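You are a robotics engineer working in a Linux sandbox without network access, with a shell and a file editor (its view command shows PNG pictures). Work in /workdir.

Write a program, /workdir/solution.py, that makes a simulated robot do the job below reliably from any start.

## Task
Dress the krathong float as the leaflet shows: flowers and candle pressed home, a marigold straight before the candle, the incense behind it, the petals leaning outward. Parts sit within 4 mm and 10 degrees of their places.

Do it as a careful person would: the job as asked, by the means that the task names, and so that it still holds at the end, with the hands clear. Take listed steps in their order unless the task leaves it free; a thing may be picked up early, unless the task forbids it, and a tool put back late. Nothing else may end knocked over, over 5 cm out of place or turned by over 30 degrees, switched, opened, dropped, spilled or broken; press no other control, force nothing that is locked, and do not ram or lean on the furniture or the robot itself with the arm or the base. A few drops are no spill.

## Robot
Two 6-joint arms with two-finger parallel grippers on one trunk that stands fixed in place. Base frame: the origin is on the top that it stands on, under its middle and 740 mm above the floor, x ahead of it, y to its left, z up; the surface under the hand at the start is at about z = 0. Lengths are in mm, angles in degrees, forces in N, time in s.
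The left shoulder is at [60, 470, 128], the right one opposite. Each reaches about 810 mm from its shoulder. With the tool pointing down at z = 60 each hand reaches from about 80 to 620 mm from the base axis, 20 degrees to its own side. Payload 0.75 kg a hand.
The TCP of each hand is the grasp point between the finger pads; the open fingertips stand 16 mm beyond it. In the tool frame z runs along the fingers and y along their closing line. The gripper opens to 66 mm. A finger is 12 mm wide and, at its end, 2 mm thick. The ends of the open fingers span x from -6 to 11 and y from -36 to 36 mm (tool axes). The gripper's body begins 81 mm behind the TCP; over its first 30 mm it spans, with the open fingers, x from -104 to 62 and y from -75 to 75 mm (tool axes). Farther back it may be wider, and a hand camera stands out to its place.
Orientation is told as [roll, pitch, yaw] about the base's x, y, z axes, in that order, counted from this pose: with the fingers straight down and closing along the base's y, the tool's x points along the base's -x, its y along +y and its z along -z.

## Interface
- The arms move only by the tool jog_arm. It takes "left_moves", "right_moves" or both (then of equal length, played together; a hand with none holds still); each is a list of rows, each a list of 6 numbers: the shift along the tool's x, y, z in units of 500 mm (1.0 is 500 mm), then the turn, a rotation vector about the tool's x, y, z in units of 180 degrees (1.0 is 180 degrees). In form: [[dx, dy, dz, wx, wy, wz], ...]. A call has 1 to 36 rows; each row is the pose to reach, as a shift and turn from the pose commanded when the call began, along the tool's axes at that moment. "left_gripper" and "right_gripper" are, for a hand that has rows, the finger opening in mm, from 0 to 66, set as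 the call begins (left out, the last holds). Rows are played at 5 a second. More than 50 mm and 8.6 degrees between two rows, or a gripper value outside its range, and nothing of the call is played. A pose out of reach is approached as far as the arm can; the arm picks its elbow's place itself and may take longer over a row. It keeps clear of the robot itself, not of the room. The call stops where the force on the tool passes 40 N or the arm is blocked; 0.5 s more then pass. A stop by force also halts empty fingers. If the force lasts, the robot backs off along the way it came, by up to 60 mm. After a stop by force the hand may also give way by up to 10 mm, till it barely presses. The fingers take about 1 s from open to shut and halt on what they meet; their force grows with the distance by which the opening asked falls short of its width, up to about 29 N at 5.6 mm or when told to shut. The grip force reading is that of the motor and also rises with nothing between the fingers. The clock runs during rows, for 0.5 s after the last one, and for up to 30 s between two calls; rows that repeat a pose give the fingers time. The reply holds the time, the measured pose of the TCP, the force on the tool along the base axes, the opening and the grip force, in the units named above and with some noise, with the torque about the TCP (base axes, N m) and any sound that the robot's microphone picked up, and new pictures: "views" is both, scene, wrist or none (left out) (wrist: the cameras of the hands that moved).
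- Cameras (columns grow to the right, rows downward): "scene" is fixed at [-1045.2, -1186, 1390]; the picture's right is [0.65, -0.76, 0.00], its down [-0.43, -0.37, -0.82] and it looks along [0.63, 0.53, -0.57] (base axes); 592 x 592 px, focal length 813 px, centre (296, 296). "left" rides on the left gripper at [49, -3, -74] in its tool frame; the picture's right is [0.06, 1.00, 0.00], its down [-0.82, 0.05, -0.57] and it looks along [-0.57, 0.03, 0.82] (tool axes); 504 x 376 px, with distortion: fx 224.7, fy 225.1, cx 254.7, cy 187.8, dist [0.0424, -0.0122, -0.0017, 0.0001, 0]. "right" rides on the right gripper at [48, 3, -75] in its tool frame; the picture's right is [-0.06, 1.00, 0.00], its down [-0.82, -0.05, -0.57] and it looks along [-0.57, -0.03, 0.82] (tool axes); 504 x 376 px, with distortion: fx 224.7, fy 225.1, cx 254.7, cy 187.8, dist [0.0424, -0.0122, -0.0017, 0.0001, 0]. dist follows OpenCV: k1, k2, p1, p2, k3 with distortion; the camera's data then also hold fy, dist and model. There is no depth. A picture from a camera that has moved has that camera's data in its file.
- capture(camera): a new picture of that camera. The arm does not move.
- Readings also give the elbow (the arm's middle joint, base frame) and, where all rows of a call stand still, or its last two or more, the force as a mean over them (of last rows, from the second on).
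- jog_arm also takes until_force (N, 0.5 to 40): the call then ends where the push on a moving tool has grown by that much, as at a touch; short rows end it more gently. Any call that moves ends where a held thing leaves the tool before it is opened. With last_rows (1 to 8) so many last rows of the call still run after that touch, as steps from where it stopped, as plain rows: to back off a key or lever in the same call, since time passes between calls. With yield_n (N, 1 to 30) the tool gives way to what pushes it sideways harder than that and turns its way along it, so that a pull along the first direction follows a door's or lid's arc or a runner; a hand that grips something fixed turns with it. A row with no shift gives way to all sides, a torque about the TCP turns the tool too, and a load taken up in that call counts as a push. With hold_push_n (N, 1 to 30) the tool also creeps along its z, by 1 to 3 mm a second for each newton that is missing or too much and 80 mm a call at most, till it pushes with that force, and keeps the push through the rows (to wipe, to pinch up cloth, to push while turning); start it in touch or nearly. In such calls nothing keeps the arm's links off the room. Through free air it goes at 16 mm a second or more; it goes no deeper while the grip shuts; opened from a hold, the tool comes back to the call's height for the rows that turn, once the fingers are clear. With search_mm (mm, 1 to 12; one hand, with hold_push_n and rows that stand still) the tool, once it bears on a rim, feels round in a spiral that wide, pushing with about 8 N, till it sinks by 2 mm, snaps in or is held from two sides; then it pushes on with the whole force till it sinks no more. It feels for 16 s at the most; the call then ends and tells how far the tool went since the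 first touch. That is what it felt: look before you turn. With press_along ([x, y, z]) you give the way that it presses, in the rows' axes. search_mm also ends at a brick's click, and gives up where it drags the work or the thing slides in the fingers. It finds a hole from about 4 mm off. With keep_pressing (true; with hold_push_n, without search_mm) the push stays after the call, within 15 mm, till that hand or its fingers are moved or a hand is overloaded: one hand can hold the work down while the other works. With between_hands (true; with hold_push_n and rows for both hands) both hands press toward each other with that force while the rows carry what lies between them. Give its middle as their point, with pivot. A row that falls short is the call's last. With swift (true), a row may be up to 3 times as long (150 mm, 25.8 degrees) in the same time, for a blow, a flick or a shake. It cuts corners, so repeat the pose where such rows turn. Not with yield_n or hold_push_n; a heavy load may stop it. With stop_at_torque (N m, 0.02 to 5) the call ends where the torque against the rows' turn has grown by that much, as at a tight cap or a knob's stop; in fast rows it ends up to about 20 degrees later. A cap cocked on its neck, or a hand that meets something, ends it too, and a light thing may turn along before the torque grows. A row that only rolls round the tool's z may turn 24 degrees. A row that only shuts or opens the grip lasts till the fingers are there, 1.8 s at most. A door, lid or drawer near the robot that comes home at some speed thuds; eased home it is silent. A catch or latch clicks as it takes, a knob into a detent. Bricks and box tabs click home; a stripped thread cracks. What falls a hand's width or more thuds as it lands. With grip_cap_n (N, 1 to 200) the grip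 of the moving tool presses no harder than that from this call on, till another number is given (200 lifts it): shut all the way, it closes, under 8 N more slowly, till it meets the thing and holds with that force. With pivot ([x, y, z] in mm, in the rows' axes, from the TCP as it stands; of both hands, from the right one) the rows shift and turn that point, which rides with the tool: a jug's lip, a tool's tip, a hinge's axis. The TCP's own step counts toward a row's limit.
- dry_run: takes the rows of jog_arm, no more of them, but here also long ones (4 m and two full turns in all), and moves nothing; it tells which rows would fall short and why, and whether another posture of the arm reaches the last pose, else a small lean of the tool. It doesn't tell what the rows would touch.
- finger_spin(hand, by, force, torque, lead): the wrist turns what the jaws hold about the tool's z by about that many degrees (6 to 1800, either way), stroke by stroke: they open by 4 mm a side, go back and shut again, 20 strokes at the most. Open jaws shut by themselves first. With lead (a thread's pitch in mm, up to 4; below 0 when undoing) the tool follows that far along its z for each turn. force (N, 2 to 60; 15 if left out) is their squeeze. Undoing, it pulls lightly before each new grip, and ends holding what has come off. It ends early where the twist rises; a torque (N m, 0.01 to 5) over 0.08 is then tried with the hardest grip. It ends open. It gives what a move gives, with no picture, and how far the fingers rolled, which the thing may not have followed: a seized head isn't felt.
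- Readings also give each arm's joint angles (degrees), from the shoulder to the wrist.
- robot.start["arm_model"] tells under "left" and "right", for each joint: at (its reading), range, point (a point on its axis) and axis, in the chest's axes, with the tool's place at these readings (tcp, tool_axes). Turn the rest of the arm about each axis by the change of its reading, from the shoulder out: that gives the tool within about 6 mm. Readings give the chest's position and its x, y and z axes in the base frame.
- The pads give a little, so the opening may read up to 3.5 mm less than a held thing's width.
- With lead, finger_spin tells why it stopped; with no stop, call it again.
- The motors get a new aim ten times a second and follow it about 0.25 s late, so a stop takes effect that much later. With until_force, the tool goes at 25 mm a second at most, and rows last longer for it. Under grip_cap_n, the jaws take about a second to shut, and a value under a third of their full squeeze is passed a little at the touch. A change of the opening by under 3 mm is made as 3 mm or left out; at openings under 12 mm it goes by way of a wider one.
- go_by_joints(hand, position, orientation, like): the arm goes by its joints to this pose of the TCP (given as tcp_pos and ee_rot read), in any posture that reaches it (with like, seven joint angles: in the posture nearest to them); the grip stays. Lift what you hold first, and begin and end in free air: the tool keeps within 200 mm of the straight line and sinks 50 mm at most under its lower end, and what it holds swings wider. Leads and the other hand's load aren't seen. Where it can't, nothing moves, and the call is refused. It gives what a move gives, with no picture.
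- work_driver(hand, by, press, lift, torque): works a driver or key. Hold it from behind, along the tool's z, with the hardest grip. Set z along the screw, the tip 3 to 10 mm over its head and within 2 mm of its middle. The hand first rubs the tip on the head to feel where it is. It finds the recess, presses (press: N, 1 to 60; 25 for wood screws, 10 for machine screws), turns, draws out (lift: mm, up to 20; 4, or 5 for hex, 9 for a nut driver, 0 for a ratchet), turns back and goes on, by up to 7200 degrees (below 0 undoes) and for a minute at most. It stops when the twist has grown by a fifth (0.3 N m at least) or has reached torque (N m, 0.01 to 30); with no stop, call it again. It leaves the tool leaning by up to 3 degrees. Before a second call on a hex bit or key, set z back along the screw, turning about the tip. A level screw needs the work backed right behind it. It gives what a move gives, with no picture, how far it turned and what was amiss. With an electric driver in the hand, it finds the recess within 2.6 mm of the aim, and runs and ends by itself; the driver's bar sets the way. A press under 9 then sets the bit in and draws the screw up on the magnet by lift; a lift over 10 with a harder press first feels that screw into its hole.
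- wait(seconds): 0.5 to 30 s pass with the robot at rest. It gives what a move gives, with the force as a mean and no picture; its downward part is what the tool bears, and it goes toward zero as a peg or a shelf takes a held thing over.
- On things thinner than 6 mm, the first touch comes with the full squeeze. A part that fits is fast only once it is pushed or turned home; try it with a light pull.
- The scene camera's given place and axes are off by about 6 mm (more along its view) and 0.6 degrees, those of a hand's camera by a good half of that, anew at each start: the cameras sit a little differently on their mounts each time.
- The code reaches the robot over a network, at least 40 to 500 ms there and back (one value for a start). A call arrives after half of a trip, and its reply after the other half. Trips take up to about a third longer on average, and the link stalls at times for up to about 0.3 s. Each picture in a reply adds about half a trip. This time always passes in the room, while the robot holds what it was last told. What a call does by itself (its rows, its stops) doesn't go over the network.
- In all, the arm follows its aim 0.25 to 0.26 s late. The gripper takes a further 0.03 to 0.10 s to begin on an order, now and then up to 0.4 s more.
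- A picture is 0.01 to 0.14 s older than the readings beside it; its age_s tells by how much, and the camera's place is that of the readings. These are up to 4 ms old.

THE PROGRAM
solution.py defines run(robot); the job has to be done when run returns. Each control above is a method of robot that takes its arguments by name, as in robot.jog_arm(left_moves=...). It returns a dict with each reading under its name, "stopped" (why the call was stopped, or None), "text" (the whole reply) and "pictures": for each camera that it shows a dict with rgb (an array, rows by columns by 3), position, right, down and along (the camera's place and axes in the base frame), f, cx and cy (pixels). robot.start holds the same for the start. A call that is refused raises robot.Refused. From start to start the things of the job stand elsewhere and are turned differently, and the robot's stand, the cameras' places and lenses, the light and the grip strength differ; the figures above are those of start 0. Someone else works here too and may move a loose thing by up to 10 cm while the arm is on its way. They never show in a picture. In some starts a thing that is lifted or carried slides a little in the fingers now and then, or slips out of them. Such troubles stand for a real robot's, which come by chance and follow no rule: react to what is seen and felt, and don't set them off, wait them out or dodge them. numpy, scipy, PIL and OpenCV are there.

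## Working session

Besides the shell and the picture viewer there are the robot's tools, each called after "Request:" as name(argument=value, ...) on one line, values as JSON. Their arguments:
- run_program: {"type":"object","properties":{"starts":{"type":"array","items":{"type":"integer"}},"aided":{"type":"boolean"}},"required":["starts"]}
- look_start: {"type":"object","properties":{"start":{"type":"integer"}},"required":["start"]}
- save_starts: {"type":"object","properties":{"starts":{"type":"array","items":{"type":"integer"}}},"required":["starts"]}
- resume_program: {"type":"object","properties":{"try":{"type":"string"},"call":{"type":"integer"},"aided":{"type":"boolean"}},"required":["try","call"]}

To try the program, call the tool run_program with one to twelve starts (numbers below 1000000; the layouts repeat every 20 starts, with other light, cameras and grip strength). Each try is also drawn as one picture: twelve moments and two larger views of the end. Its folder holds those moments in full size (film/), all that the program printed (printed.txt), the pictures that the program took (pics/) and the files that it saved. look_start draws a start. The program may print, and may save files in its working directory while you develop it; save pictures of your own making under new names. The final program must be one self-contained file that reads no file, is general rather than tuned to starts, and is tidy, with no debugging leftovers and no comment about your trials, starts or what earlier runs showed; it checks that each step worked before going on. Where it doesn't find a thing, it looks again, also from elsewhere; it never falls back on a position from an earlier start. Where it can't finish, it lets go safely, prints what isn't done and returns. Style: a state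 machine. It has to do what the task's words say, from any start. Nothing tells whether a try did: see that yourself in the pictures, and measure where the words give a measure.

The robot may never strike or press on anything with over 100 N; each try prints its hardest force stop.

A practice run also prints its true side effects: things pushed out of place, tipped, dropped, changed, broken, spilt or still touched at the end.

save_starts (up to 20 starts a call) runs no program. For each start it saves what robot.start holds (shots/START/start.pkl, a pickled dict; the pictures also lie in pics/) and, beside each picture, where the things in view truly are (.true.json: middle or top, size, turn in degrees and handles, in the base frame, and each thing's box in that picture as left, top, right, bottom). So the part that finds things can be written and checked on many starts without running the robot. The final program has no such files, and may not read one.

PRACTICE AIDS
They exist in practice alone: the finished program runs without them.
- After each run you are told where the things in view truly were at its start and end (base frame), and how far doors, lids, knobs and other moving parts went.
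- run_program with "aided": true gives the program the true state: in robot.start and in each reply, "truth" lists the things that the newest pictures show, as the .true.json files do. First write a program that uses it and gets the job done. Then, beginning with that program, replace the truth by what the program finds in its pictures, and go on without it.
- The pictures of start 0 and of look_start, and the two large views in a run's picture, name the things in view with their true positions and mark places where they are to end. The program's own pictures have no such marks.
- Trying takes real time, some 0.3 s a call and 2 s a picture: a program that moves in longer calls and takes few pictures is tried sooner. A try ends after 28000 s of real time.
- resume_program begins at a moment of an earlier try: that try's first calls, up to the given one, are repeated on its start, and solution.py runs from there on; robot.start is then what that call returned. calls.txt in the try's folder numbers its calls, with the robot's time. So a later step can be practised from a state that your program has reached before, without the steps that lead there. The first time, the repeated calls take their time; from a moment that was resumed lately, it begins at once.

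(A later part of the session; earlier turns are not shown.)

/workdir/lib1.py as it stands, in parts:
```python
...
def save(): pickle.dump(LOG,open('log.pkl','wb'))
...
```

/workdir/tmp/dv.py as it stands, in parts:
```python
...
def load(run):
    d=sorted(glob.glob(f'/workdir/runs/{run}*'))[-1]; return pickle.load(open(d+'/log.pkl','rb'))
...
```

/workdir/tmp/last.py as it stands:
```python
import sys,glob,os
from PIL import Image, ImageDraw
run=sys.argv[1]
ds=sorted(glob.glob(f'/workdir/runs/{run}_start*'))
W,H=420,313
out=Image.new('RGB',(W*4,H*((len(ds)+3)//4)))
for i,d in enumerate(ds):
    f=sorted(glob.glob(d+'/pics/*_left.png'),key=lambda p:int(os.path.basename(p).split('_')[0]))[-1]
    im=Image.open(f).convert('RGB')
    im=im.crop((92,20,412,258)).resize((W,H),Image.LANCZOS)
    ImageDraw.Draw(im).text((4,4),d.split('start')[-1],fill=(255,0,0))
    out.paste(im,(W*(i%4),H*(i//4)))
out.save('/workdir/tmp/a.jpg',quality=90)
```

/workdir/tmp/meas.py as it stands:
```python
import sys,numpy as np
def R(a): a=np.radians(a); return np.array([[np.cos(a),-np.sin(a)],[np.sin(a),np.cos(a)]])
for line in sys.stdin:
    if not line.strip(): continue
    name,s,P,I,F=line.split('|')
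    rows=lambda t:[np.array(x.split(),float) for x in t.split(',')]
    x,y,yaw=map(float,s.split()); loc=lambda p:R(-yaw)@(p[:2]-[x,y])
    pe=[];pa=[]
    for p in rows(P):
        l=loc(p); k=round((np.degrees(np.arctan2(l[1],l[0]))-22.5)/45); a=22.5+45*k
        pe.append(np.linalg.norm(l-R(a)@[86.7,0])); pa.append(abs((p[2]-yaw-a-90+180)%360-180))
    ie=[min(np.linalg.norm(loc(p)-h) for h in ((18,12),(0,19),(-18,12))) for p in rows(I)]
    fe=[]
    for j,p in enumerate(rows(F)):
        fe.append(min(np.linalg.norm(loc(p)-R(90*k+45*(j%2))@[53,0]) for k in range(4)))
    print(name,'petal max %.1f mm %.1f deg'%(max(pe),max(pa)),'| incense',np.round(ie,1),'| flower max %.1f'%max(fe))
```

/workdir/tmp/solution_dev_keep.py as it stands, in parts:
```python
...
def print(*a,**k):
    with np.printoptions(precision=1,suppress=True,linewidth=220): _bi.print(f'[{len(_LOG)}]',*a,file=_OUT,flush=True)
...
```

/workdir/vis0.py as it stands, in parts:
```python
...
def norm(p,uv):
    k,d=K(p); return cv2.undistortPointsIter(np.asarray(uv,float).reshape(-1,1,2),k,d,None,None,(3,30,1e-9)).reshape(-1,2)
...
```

```bash
cd /workdir; cmp solution.py tmp/final_v3.py && cmp solution.py runs/079_start747/solution.py && echo "solution.py is the version that ran"; for d in runs/079_start*; do echo "== $d: $(cat $d/printed.txt | tr '\n' '|' | cut -c1-400)"; done
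python tmp/meas.py <<'E'
736|194 88 -20|198 2 3,135 24 -42,258 31 48,129 146 -132,107 84 -87,190 175 -177,280 93 93,252 153 138|200 103,213 90,184 104|211 138,146 66,176 39,216 41
737|218 107 -127|144 63 -60,262 32 30,134 129 -105,303 86 75,294 151 120,175 183 -150,241 191 165,197 23 -15|236 113,233 100,220 88|250 150,271 115,186 65,226 55
738|243 114 -59|192 44 -37,157 102 -82,256 28 8,174 166 -127,313 62 53,296 184 143,329 127 98,231 200 -172|242 135,260 128,260 107|216 160,257 166,270 69,192 127
739|215 100 -121|145 48 -53,129 112 -98,267 30 37,301 87 82,285 151 127,203 14 -8,228 186 172|235 92,232 111,219 77|242 145,267 113,188 54,202 151,170 127
740|224 95 -36|270 21 32,204 10 -13,309 75 77,151 48 -58,298 140 122,140 114 -103,245 179 167,179 168 -148|237 106,219 112,250 93|181 126,277 103,267 64,233 42
741|231 108 146|214 23 -12,159 60 -57,279 35 33,316 90 78,146 125 -102,184 181 -147,304 156 123,249 193 168|208 105,244 88,218 90|188 138,241 56,275 78,179 98
742|209 82 66|206 -5 -1,269 19 44,146 21 -46,122 83 -91,148 144 -136,295 80 89,211 169 179,272 142 134|190 74,194 92,207 106|230 130,228 32,160 103,258 101
743|225 83 119|236 -4 6,158 137 -129,293 29 51,171 15 -39,139 73 -84,312 92 96,280 150 141,217 169 -174|222 59,206 74,205 96|200 129,240 133,251 36,175 97
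744|248 114 -37|227 30 -14,164 135 -104,174 69 -59,332 93 76,293 40 31,204 189 -149,270 198 166,323 158 121|268 117,243 137,257 133|216 72,300 122,206 146,196 106
745|230 119 165|177 50 -37,143 107 -82,241 33 8,316 131 98,160 171 -127,219 205 -172,298 66 53,282 188 143|244 106,211 115,224 96|243 170,275 145,178 132,256 73
746|278 90 124|230 17 -33,351 43 57,295 5 12,363 107 102,193 72 -78,261 175 -168,205 137 -123,326 162 147|275 71,259 81,258 102|322 120,288 142,234 60,268 38
747|228 109 163|174 41 -39,237 23 6,295 54 51,315 118 96,142 100 -84,160 163 -129,283 176 141,219 196 -174|238 92,226 89,205 105|243 160,203 156,213 58,275 134
E
python tmp/last.py 079
```

```text
solution.py is the version that ran
== runs/079_start736: 
== runs/079_start737: 
== runs/079_start738: 
== runs/079_start739: 
== runs/079_start740: 
== runs/079_start741: 
== runs/079_start742: 
== runs/079_start743: 
== runs/079_start744: 
== runs/079_start745: 
== runs/079_start746: 
== runs/079_start747: 
736 petal max 1.6 mm 0.5 deg | incense [2.9 3.7 3.2] | flower max 1.1
737 petal max 1.6 mm 0.5 deg | incense [2.7 4.4 4.2] | flower max 0.8
738 petal max 1.5 mm 0.5 deg | incense [2.1 4.3 3.4] | flower max 1.3
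739 petal max 0.9 mm 0.5 deg | incense [4.1 3.1 3.3] | flower max 0.6
740 petal max 1.9 mm 0.5 deg | incense [4.7 4.1 4.5] | flower max 1.0
741 petal max 1.1 mm 0.5 deg | incense [3.4 4.8 3.3] | flower max 1.0
742 petal max 1.6 mm 0.5 deg | incense [3.6 3.3 3.1] | flower max 0.8
743 petal max 1.8 mm 0.5 deg | incense [2.7 2.4 3.2] | flower max 1.1
744 petal max 1.2 mm 0.5 deg | incense [4.5 3.4 4.5] | flower max 0.8
745 petal max 1.4 mm 0.5 deg | incense [3.3 3.3 4.8] | flower max 1.1
746 petal max 1.1 mm 0.5 deg | incense [4.1 3.6 3.8] | flower max 0.4
747 petal max 1.6 mm 0.5 deg | incense [3.7 4.  3.2] | flower max 0.6
```

View /workdir/runs/079_start739/film.png

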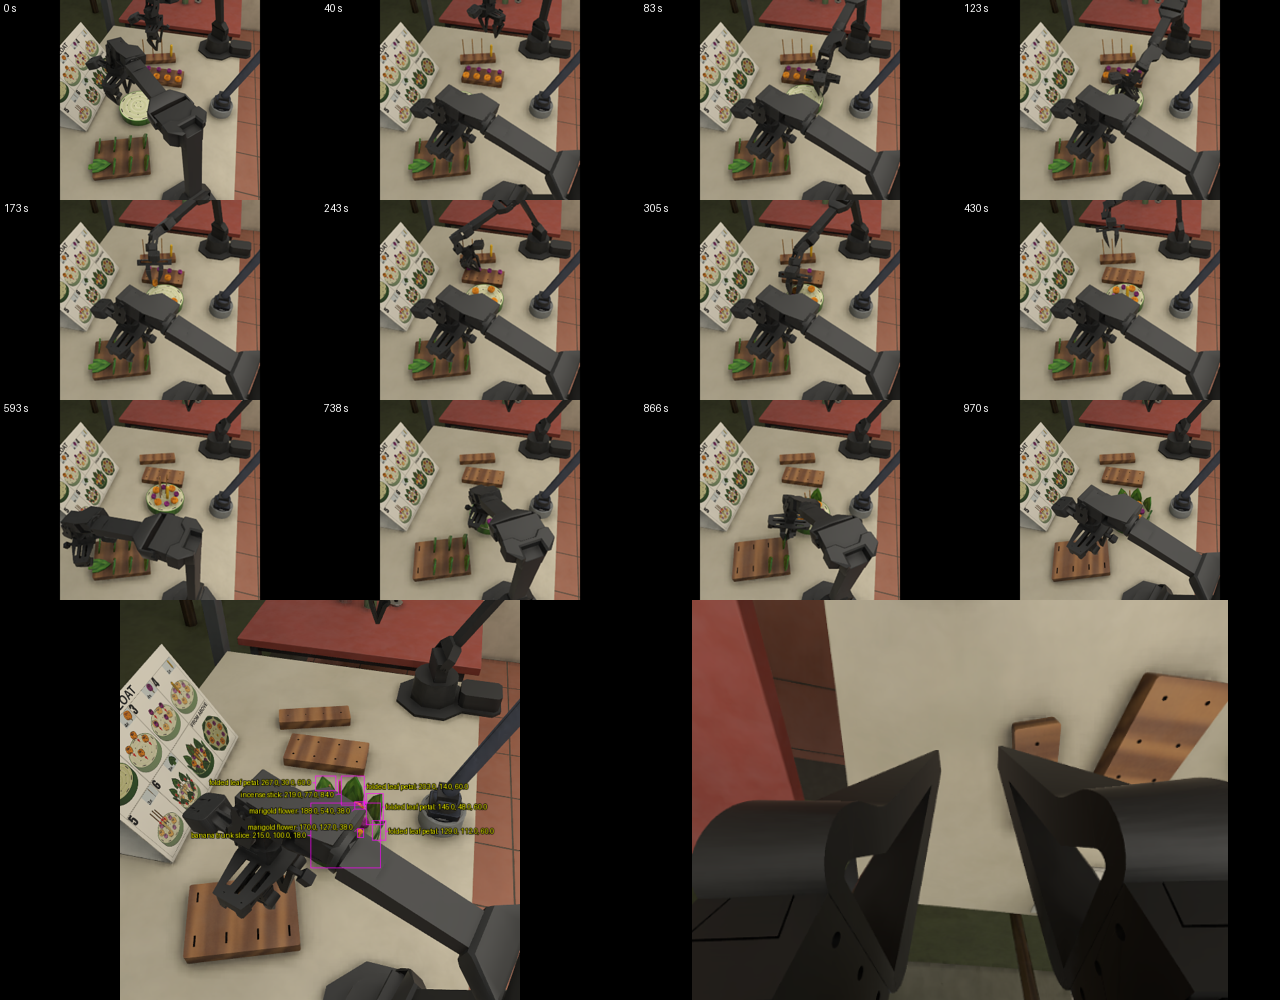

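View /workdir/tmp/a.jpg

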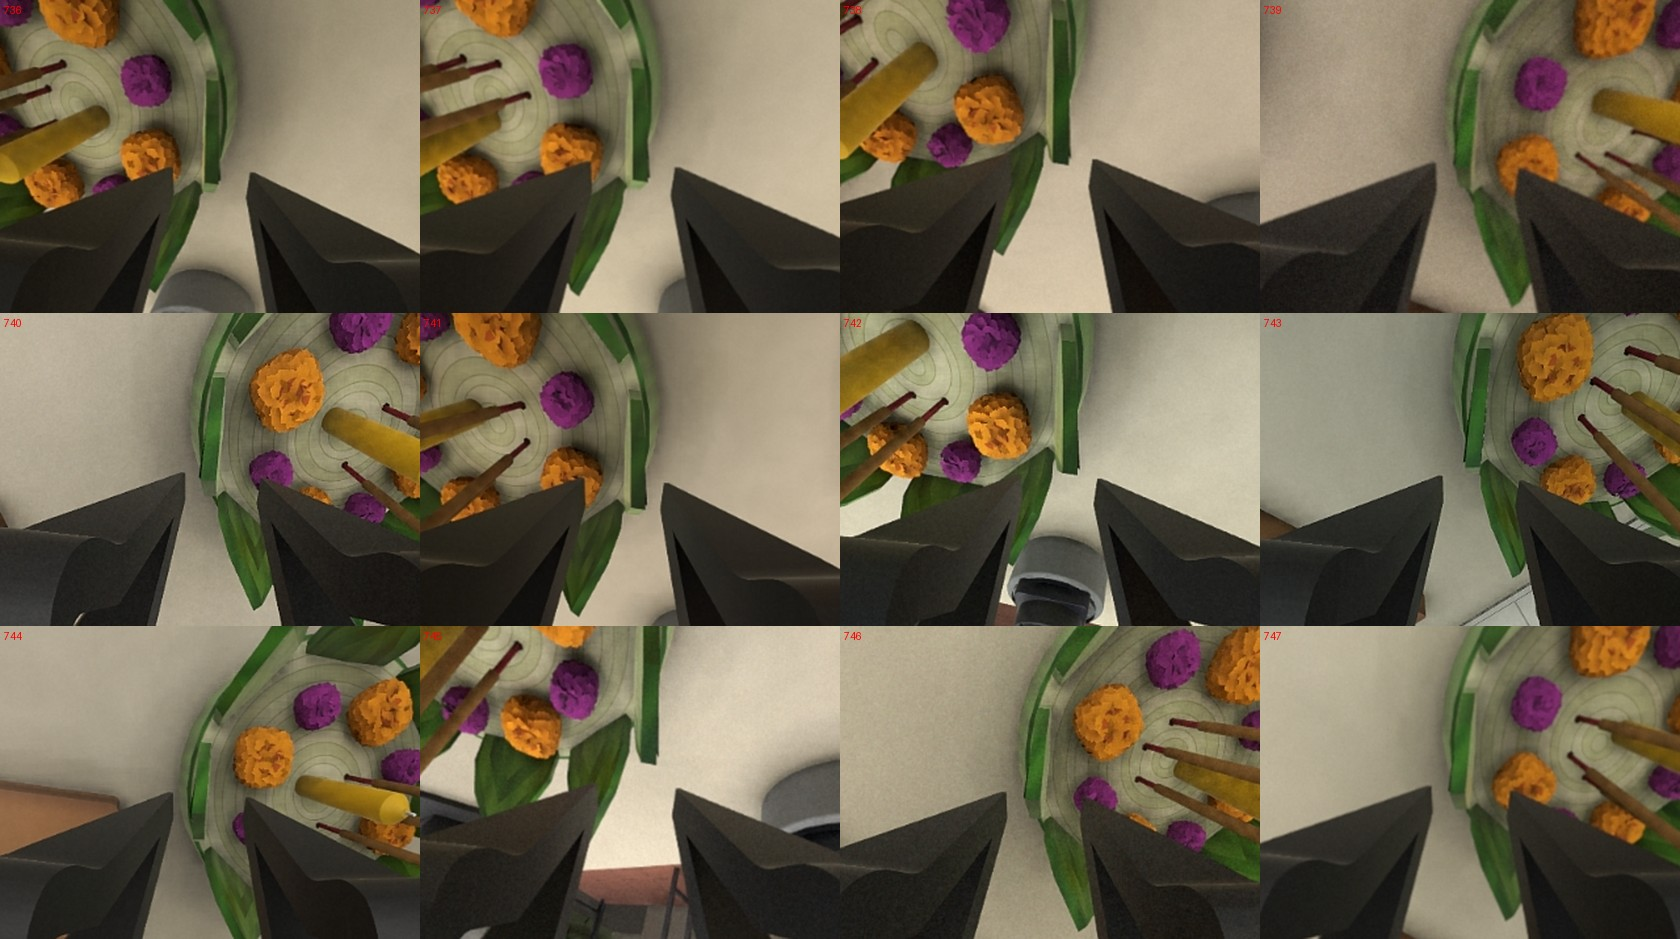

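```bash
cd /workdir && cat > tmp/unl.py <<'E'
import glob,os,json,numpy as np,cv2
from PIL import Image, ImageDraw
cases=[('079_start739',(215,100,-121),[(145,48),(129,112),(267,30),(301,87),(285,151),(203,14),(228,186)]),
       ('078_start727',(229,107,163),[(238,20),(174,39),(296,52),(161,161),(315,116),(284,174),(220,193)]),
       ('078_start730',(135,168,74),[(222,177),(190,235),(49,157),(125,254),(67,222),(82,99)])]
out=Image.new('RGB',(504*3,376*3))
for r,(run,(x,y,yaw),listed) in enumerate(cases):
    seats=[np.array([x,y])+86.7*np.array([np.cos(a),np.sin(a)]) for a in np.radians(yaw+22.5+45*np.arange(8))]
    missing=[s for s in seats if min(np.linalg.norm(s-l) for l in listed)>10]
    print(run,np.round(missing))
    fs=sorted(glob.glob(f'runs/{run}/pics/*_left.png'),key=lambda p:int(os.path.basename(p).split('_')[0]))[::-1]
    picks=[]
    for f in fs[:14]:
        c=json.load(open(f[:-4]+'.json'))
        A=np.array([c['right'],c['down'],c['along']]); px=[]
        for m in missing:
            l=A@(np.r_[m,60]-c['position']); px.append((l[:2]/l[2]*c['f']+[c['cx'],c['cy']]) if l[2]>0 else np.array([-999,-999]))
        if any(20<p[0]<484 and 10<p[1]<200 for p in px): picks.append((f,px))
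    picks=[picks[i] for i in sorted({0,len(picks)//2,len(picks)-1})] if picks else []
    for k,(f,px) in enumerate(picks):
        im=Image.open(f).convert('RGB'); d=ImageDraw.Draw(im); d.text((4,4),run+' '+os.path.basename(f)+' (last '+os.path.basename(fs[0])+')',fill=(255,0,0))
        for p in px: d.ellipse([p[0]-9,p[1]-9,p[0]+9,p[1]+9],outline=(255,0,0),width=2)
        out.paste(im,(504*k,376*r))
out.save('tmp/b.jpg',quality=90)
E
python tmp/unl.py
```

```text
079_start739 [[163. 170.]]
078_start727 [[143.  99.]]
078_start730 [[145.  82.]
 [203. 114.]]
```

View /workdir/tmp/b.jpg

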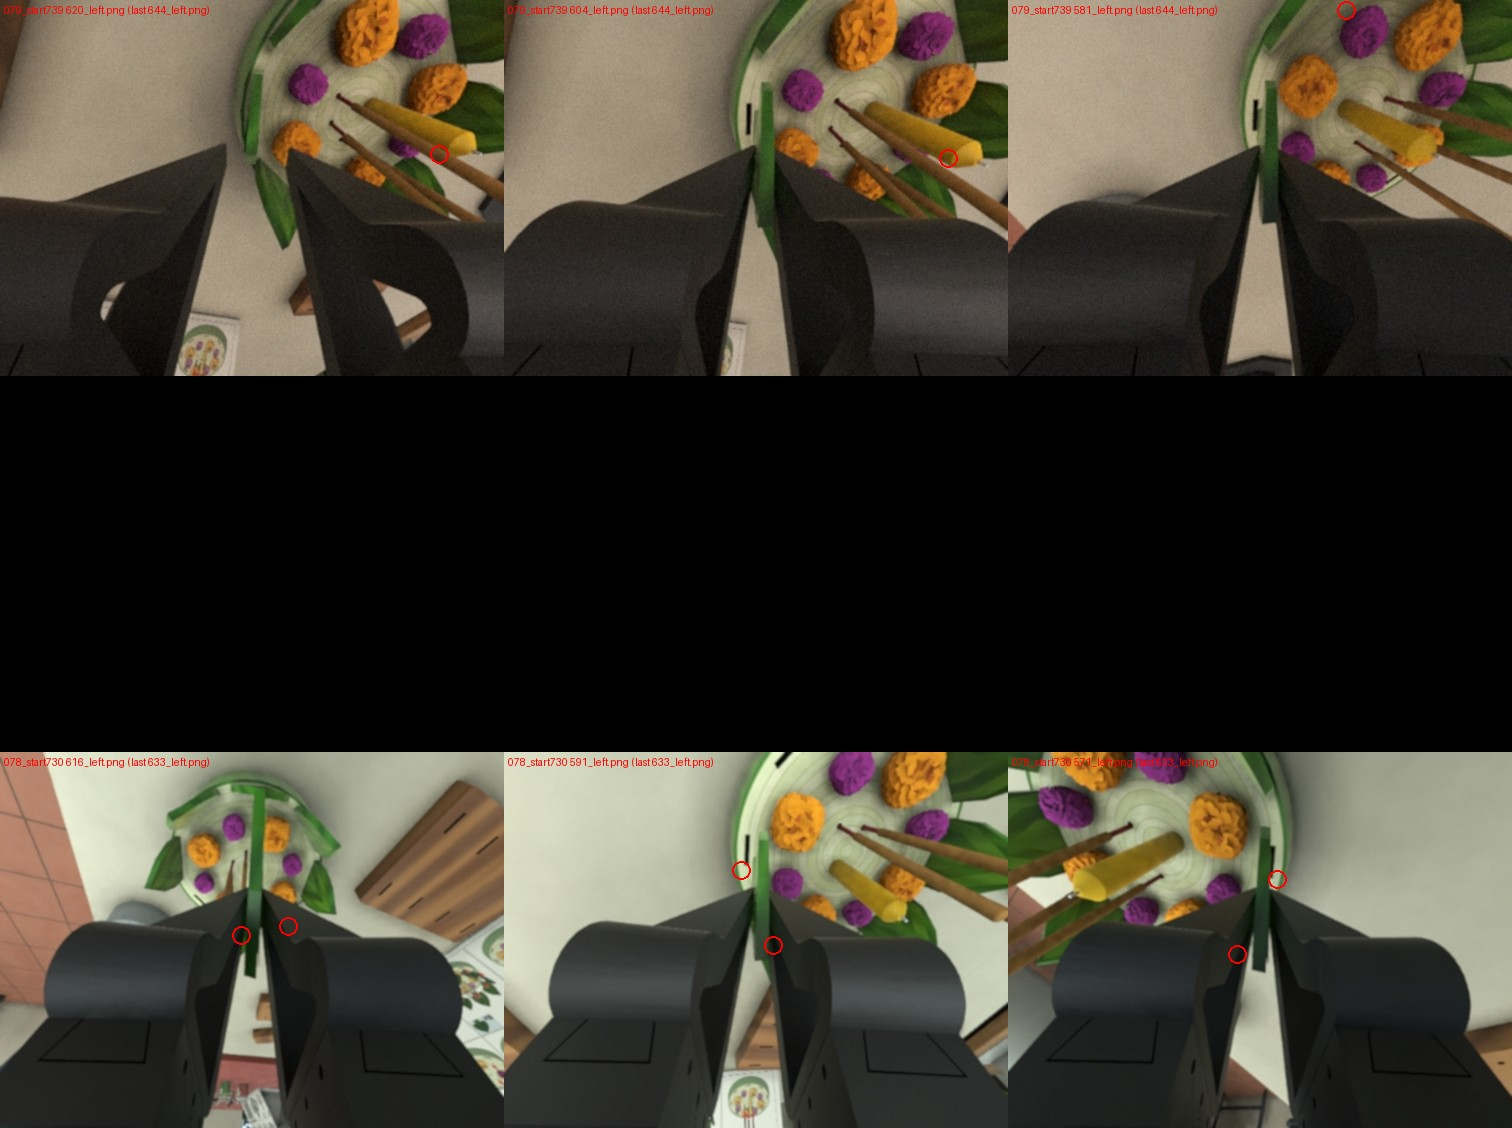

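```bash
cd /workdir && grep -n -i -E "open\(|pickle|truth|imwrite|\bnote\(|start [0-9]|\brun [0-9]|TODO|debug|trial" solution.py; grep -n "print(" solution.py; grep -n "^class Job" solution.py; sed -n '/^class Job/,$p' solution.py | sed -n '1,110p'; echo ...; tail -45 solution.py
```

```text
1608:                print(f"Not done: {count} x {kind} not set in the slice.")
1611:                print(f"Not sure: {count} x {kind} set, but not found to be home.")
1613:            print(f"Gave up: {self.trouble or 'a part does not go in'}.")
1574:class Job:
class Job:
    """The state machine. Each state does one step, checks it and returns the next state."""

    def __init__(self, robot):
        self.robot, self.bench = robot, Bench()
        self.slice = self.bench.slice
        self.hands = {side: Hand(robot, side) for side in ("left", "right")}
        self.hand = self.hands["right"]
        self.kind = self.seat = self.home = self.line = None
        self.misses = self.effort = self.drags = 0
        self.alarms = 0             # how often the slice has seemed gone, for this part, without having moved
        self.surveyed = []
        self.searched = False       # whether a fallen petal has been looked for since the last sign of one
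        self.lost_at = None         # where that sign was
        self.wanted = None          # a part that takes extra steps to get at
        self.edge_grip = None       # the left hand's grip while it holds a petal by the edges
        self.trouble = None         # the last thing that went wrong

    def run(self):
        state = self.survey
        while state and self.effort < PATIENCE + 3 * SETBACK:
            self.effort += 1
            if self.effort > PATIENCE:
                state = self.give_up
            try:
                state = state()
            except (Trouble, self.robot.Refused, ValueError, IndexError, cv2.error) as trouble:
                self.effort, self.trouble, state = self.effort + SETBACK, trouble, self.recover
        self.report()

    def report(self):
        for kind in KINDS:
            count = sum(seat.kind == kind and not seat.part for seat in self.slice.seats)
            if count:
                print(f"Not done: {count} x {kind} not set in the slice.")
            count = sum(seat.kind == kind and seat.doubtful for seat in self.slice.seats if seat.part)
            if count:
                print(f"Not sure: {count} x {kind} set, but not found to be home.")
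        if self.effort > PATIENCE:
            print(f"Gave up: {self.trouble or 'a part does not go in'}.")

    # Moves and looks that the states share.

    def use(self, side):
        """Make this the working hand, with the other one out of its way."""
        if self.hand.side != side:
            self.travel(PARKED[self.hand.side])
            self.hand = self.hands[side]
        return self.hand

    def travel(self, pose, **options):
        self.hand.follow(route(self.hand, pose, self.bench.obstacles()), **options)

    def look_at(self, target, height, turn=0, lean=5):
        self.travel(viewpoint(self.hand, target, height, turn, lean, self.bench.obstacles()))
        return self.hand.look()

    def overview(self):
        return [self.look_at(vec(x, y, 20), 250) for x, y in OVERVIEW[self.hand.side]]

    def find(self, thing, views=None):
        """Look for a thing where it was, then wherever an overview suggests."""
        def places():
            if thing.pose is not None:
                yield thing.pose
            yield from thing.candidates(views or self.overview())
        for place in places():
            for height, turn, lean in ((215, 0, 10), (200, -40, 20), (200, 40, 20)):
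                if thing.track(self.hand, self.look_at(apply(place, thing.top * UP), height, turn, lean)):
                    return
        raise Trouble(f"the {thing.name} is nowhere to be seen")

    def calibrate(self):
        """Learn the working hand's errors from views of the slice; return an overview."""
        hand = self.hand
        views = self.overview()
        hand.white = table_colour(views)
        for view in views:
            view.paint(hand.white)
        self.find(self.slice, views)
        sights = []
        for height, turn, lean in ((175, -55, 15), (175, 0, 28), (175, 55, 15), (165, 15, 0),
                                   (150, -30, 25), (150, 30, 25), (150, 0, 12)):
            if len(sights) < 4:
                view = self.look_at(apply(self.slice.pose, SLICE_TOP * UP), height, turn, lean)
                sights += [view] * self.slice.track(hand, view)
        if len(sights) < 2:
            raise Trouble("the slice shows too poorly to go by")
        hand.find_fingers(views + sights)
        hand.calibrate(sights)
        self.find(self.slice)
        for view in views:
            view.pose = hand.model(view.read, hand.offsets) @ hand.mount
        return views

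    def drag(self, thing, way):
        """Press the fingertips on a thing and draw it along; tell whether there was room to do that."""
        hand = self.hand
        cost, grip = self.bench.plan_drag(hand, thing, way)
        if cost >= BLOCKED:
            return False
        self.travel(raised(thing.pose @ grip, 45), grip=12)
        before = thing.pose
        if not thing.track(hand, hand.look()) or length(difference(thing.pose, before)) > 15:
            raise Trouble(f"the {thing.name} is not where it was")
        hand.go(raised(thing.pose @ grip, -3), 8)
        start = hand.read
        hand.bear([start] * 2, FINGERTIPS, -20 * UP)
        hand.bear(hand.straight(start, shift(way) @ start, 8), FINGERTIPS, 3 * unit(way) - 20 * UP)
        hand.relax()
...
        hand.relax()
        if hand.holds() and hand.snapped:
            return self.release
        if hand.part and not hand.holds():
            self.lose(hand.part)
        if not hand.part and self.kind and hand.width < self.kind.opening - 3:
            hand.grip(self.kind.opening)
        if self.edge_grip is not None and not hand.part:
            hand.go(hand.pose @ shift(0, 0, -50), 10, touching=True)
        elif hand.pose[2, 3] < 200:
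            hand.go(within_reach(hand, raised(hand.pose, 45)), 10, touching=True)
        if len(self.surveyed) < 2:
            return self.survey
        if self.edge_grip is not None:
            return self.offer
        before = self.slice.pose
        self.find(self.slice)
        if length(difference(self.slice.pose, before)) > 8:
            self.alarms = 0
        return self.carry if hand.part else self.choose

    def lay_down(self):
        """Lay the held part on a clear spot of the table; a petal can be taken up afresh from there."""
        hand = self.hand
        rest = self.bench.plan_rest(hand)
        self.travel(raised(rest, 40))
        hand.go(rest, 6)
        hand.grip(min(hand.width + 25, 66))
        self.lose(hand.part)
        hand.go(within_reach(hand, raised(rest, 60)), 10)
        return self.choose

    def give_up(self):
        for hand in self.hands.values():
            if hand.holds():
                self.use(hand.side)
                self.lay_down()
        return self.finish()

    def finish(self):
        self.travel(PARKED[self.hand.side])


def run(robot):
    Job(robot).run()
```

```bash
cd /workdir && cat > tmp/unl2.py <<'E'
import glob,os,json,numpy as np
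from PIL import Image, ImageDraw
cases=[('079_start739',(163,170)),('078_start727',(143,99)),('078_start730',(145,82)),('078_start730',(203,114))]
out=Image.new('RGB',(400*4,300*2))
for col,(run,m) in enumerate(cases):
    fs=sorted(glob.glob(f'runs/{run}/pics/*_left.png'),key=lambda p:int(os.path.basename(p).split('_')[0]))
    near=[]
    for f in fs:
        c=json.load(open(f[:-4]+'.json'))
        if 'position' not in c: continue
        A=np.array([c['right'],c['down'],c['along']]); l=A@(np.r_[m,55]-c['position'])
        if l[2]<=0 or np.linalg.norm(l)>190: continue
        p=l[:2]/l[2]*c['f']+[c['cx'],c['cy']]
        if abs(p[0]-256)<45 and 60<p[1]<160: near.append((f,p))
    print(run,m,[os.path.basename(f) for f,_ in near])
    for r,(f,p) in enumerate(near[-2:]):
        im=Image.open(f).convert('RGB'); d=ImageDraw.Draw(im); d.ellipse([p[0]-14,p[1]-14,p[0]+14,p[1]+14],outline=(255,0,0))
        im=im.crop((120,10,400,220)).resize((400,300),Image.LANCZOS); ImageDraw.Draw(im).text((4,4),run+' '+os.path.basename(f),fill=(255,0,0))
        out.paste(im,(400*col,300*r))
out.save('tmp/b.jpg',quality=90)
E
python tmp/unl2.py
```

```text
079_start739 (163, 170) ['536_left.png', '538_left.png', '541_left.png', '549_left.png']
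078_start727 (143, 99) ['528_left.png', '530_left.png', '534_left.png', '543_left.png']
078_start730 (145, 82) ['591_left.png', '593_left.png', '597_left.png', '606_left.png']
078_start730 (203, 114) ['569_left.png', '571_left.png', '574_left.png', '583_left.png']
```

View /workdir/tmp/b.jpg

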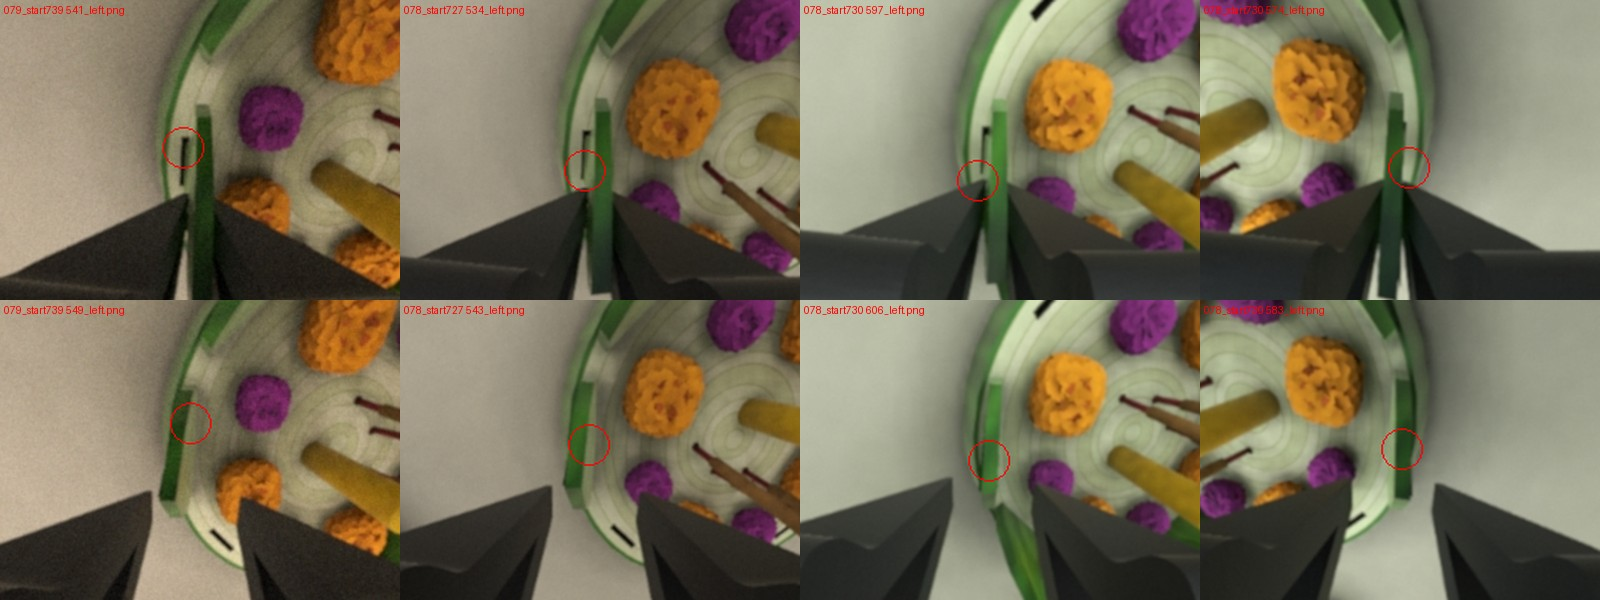

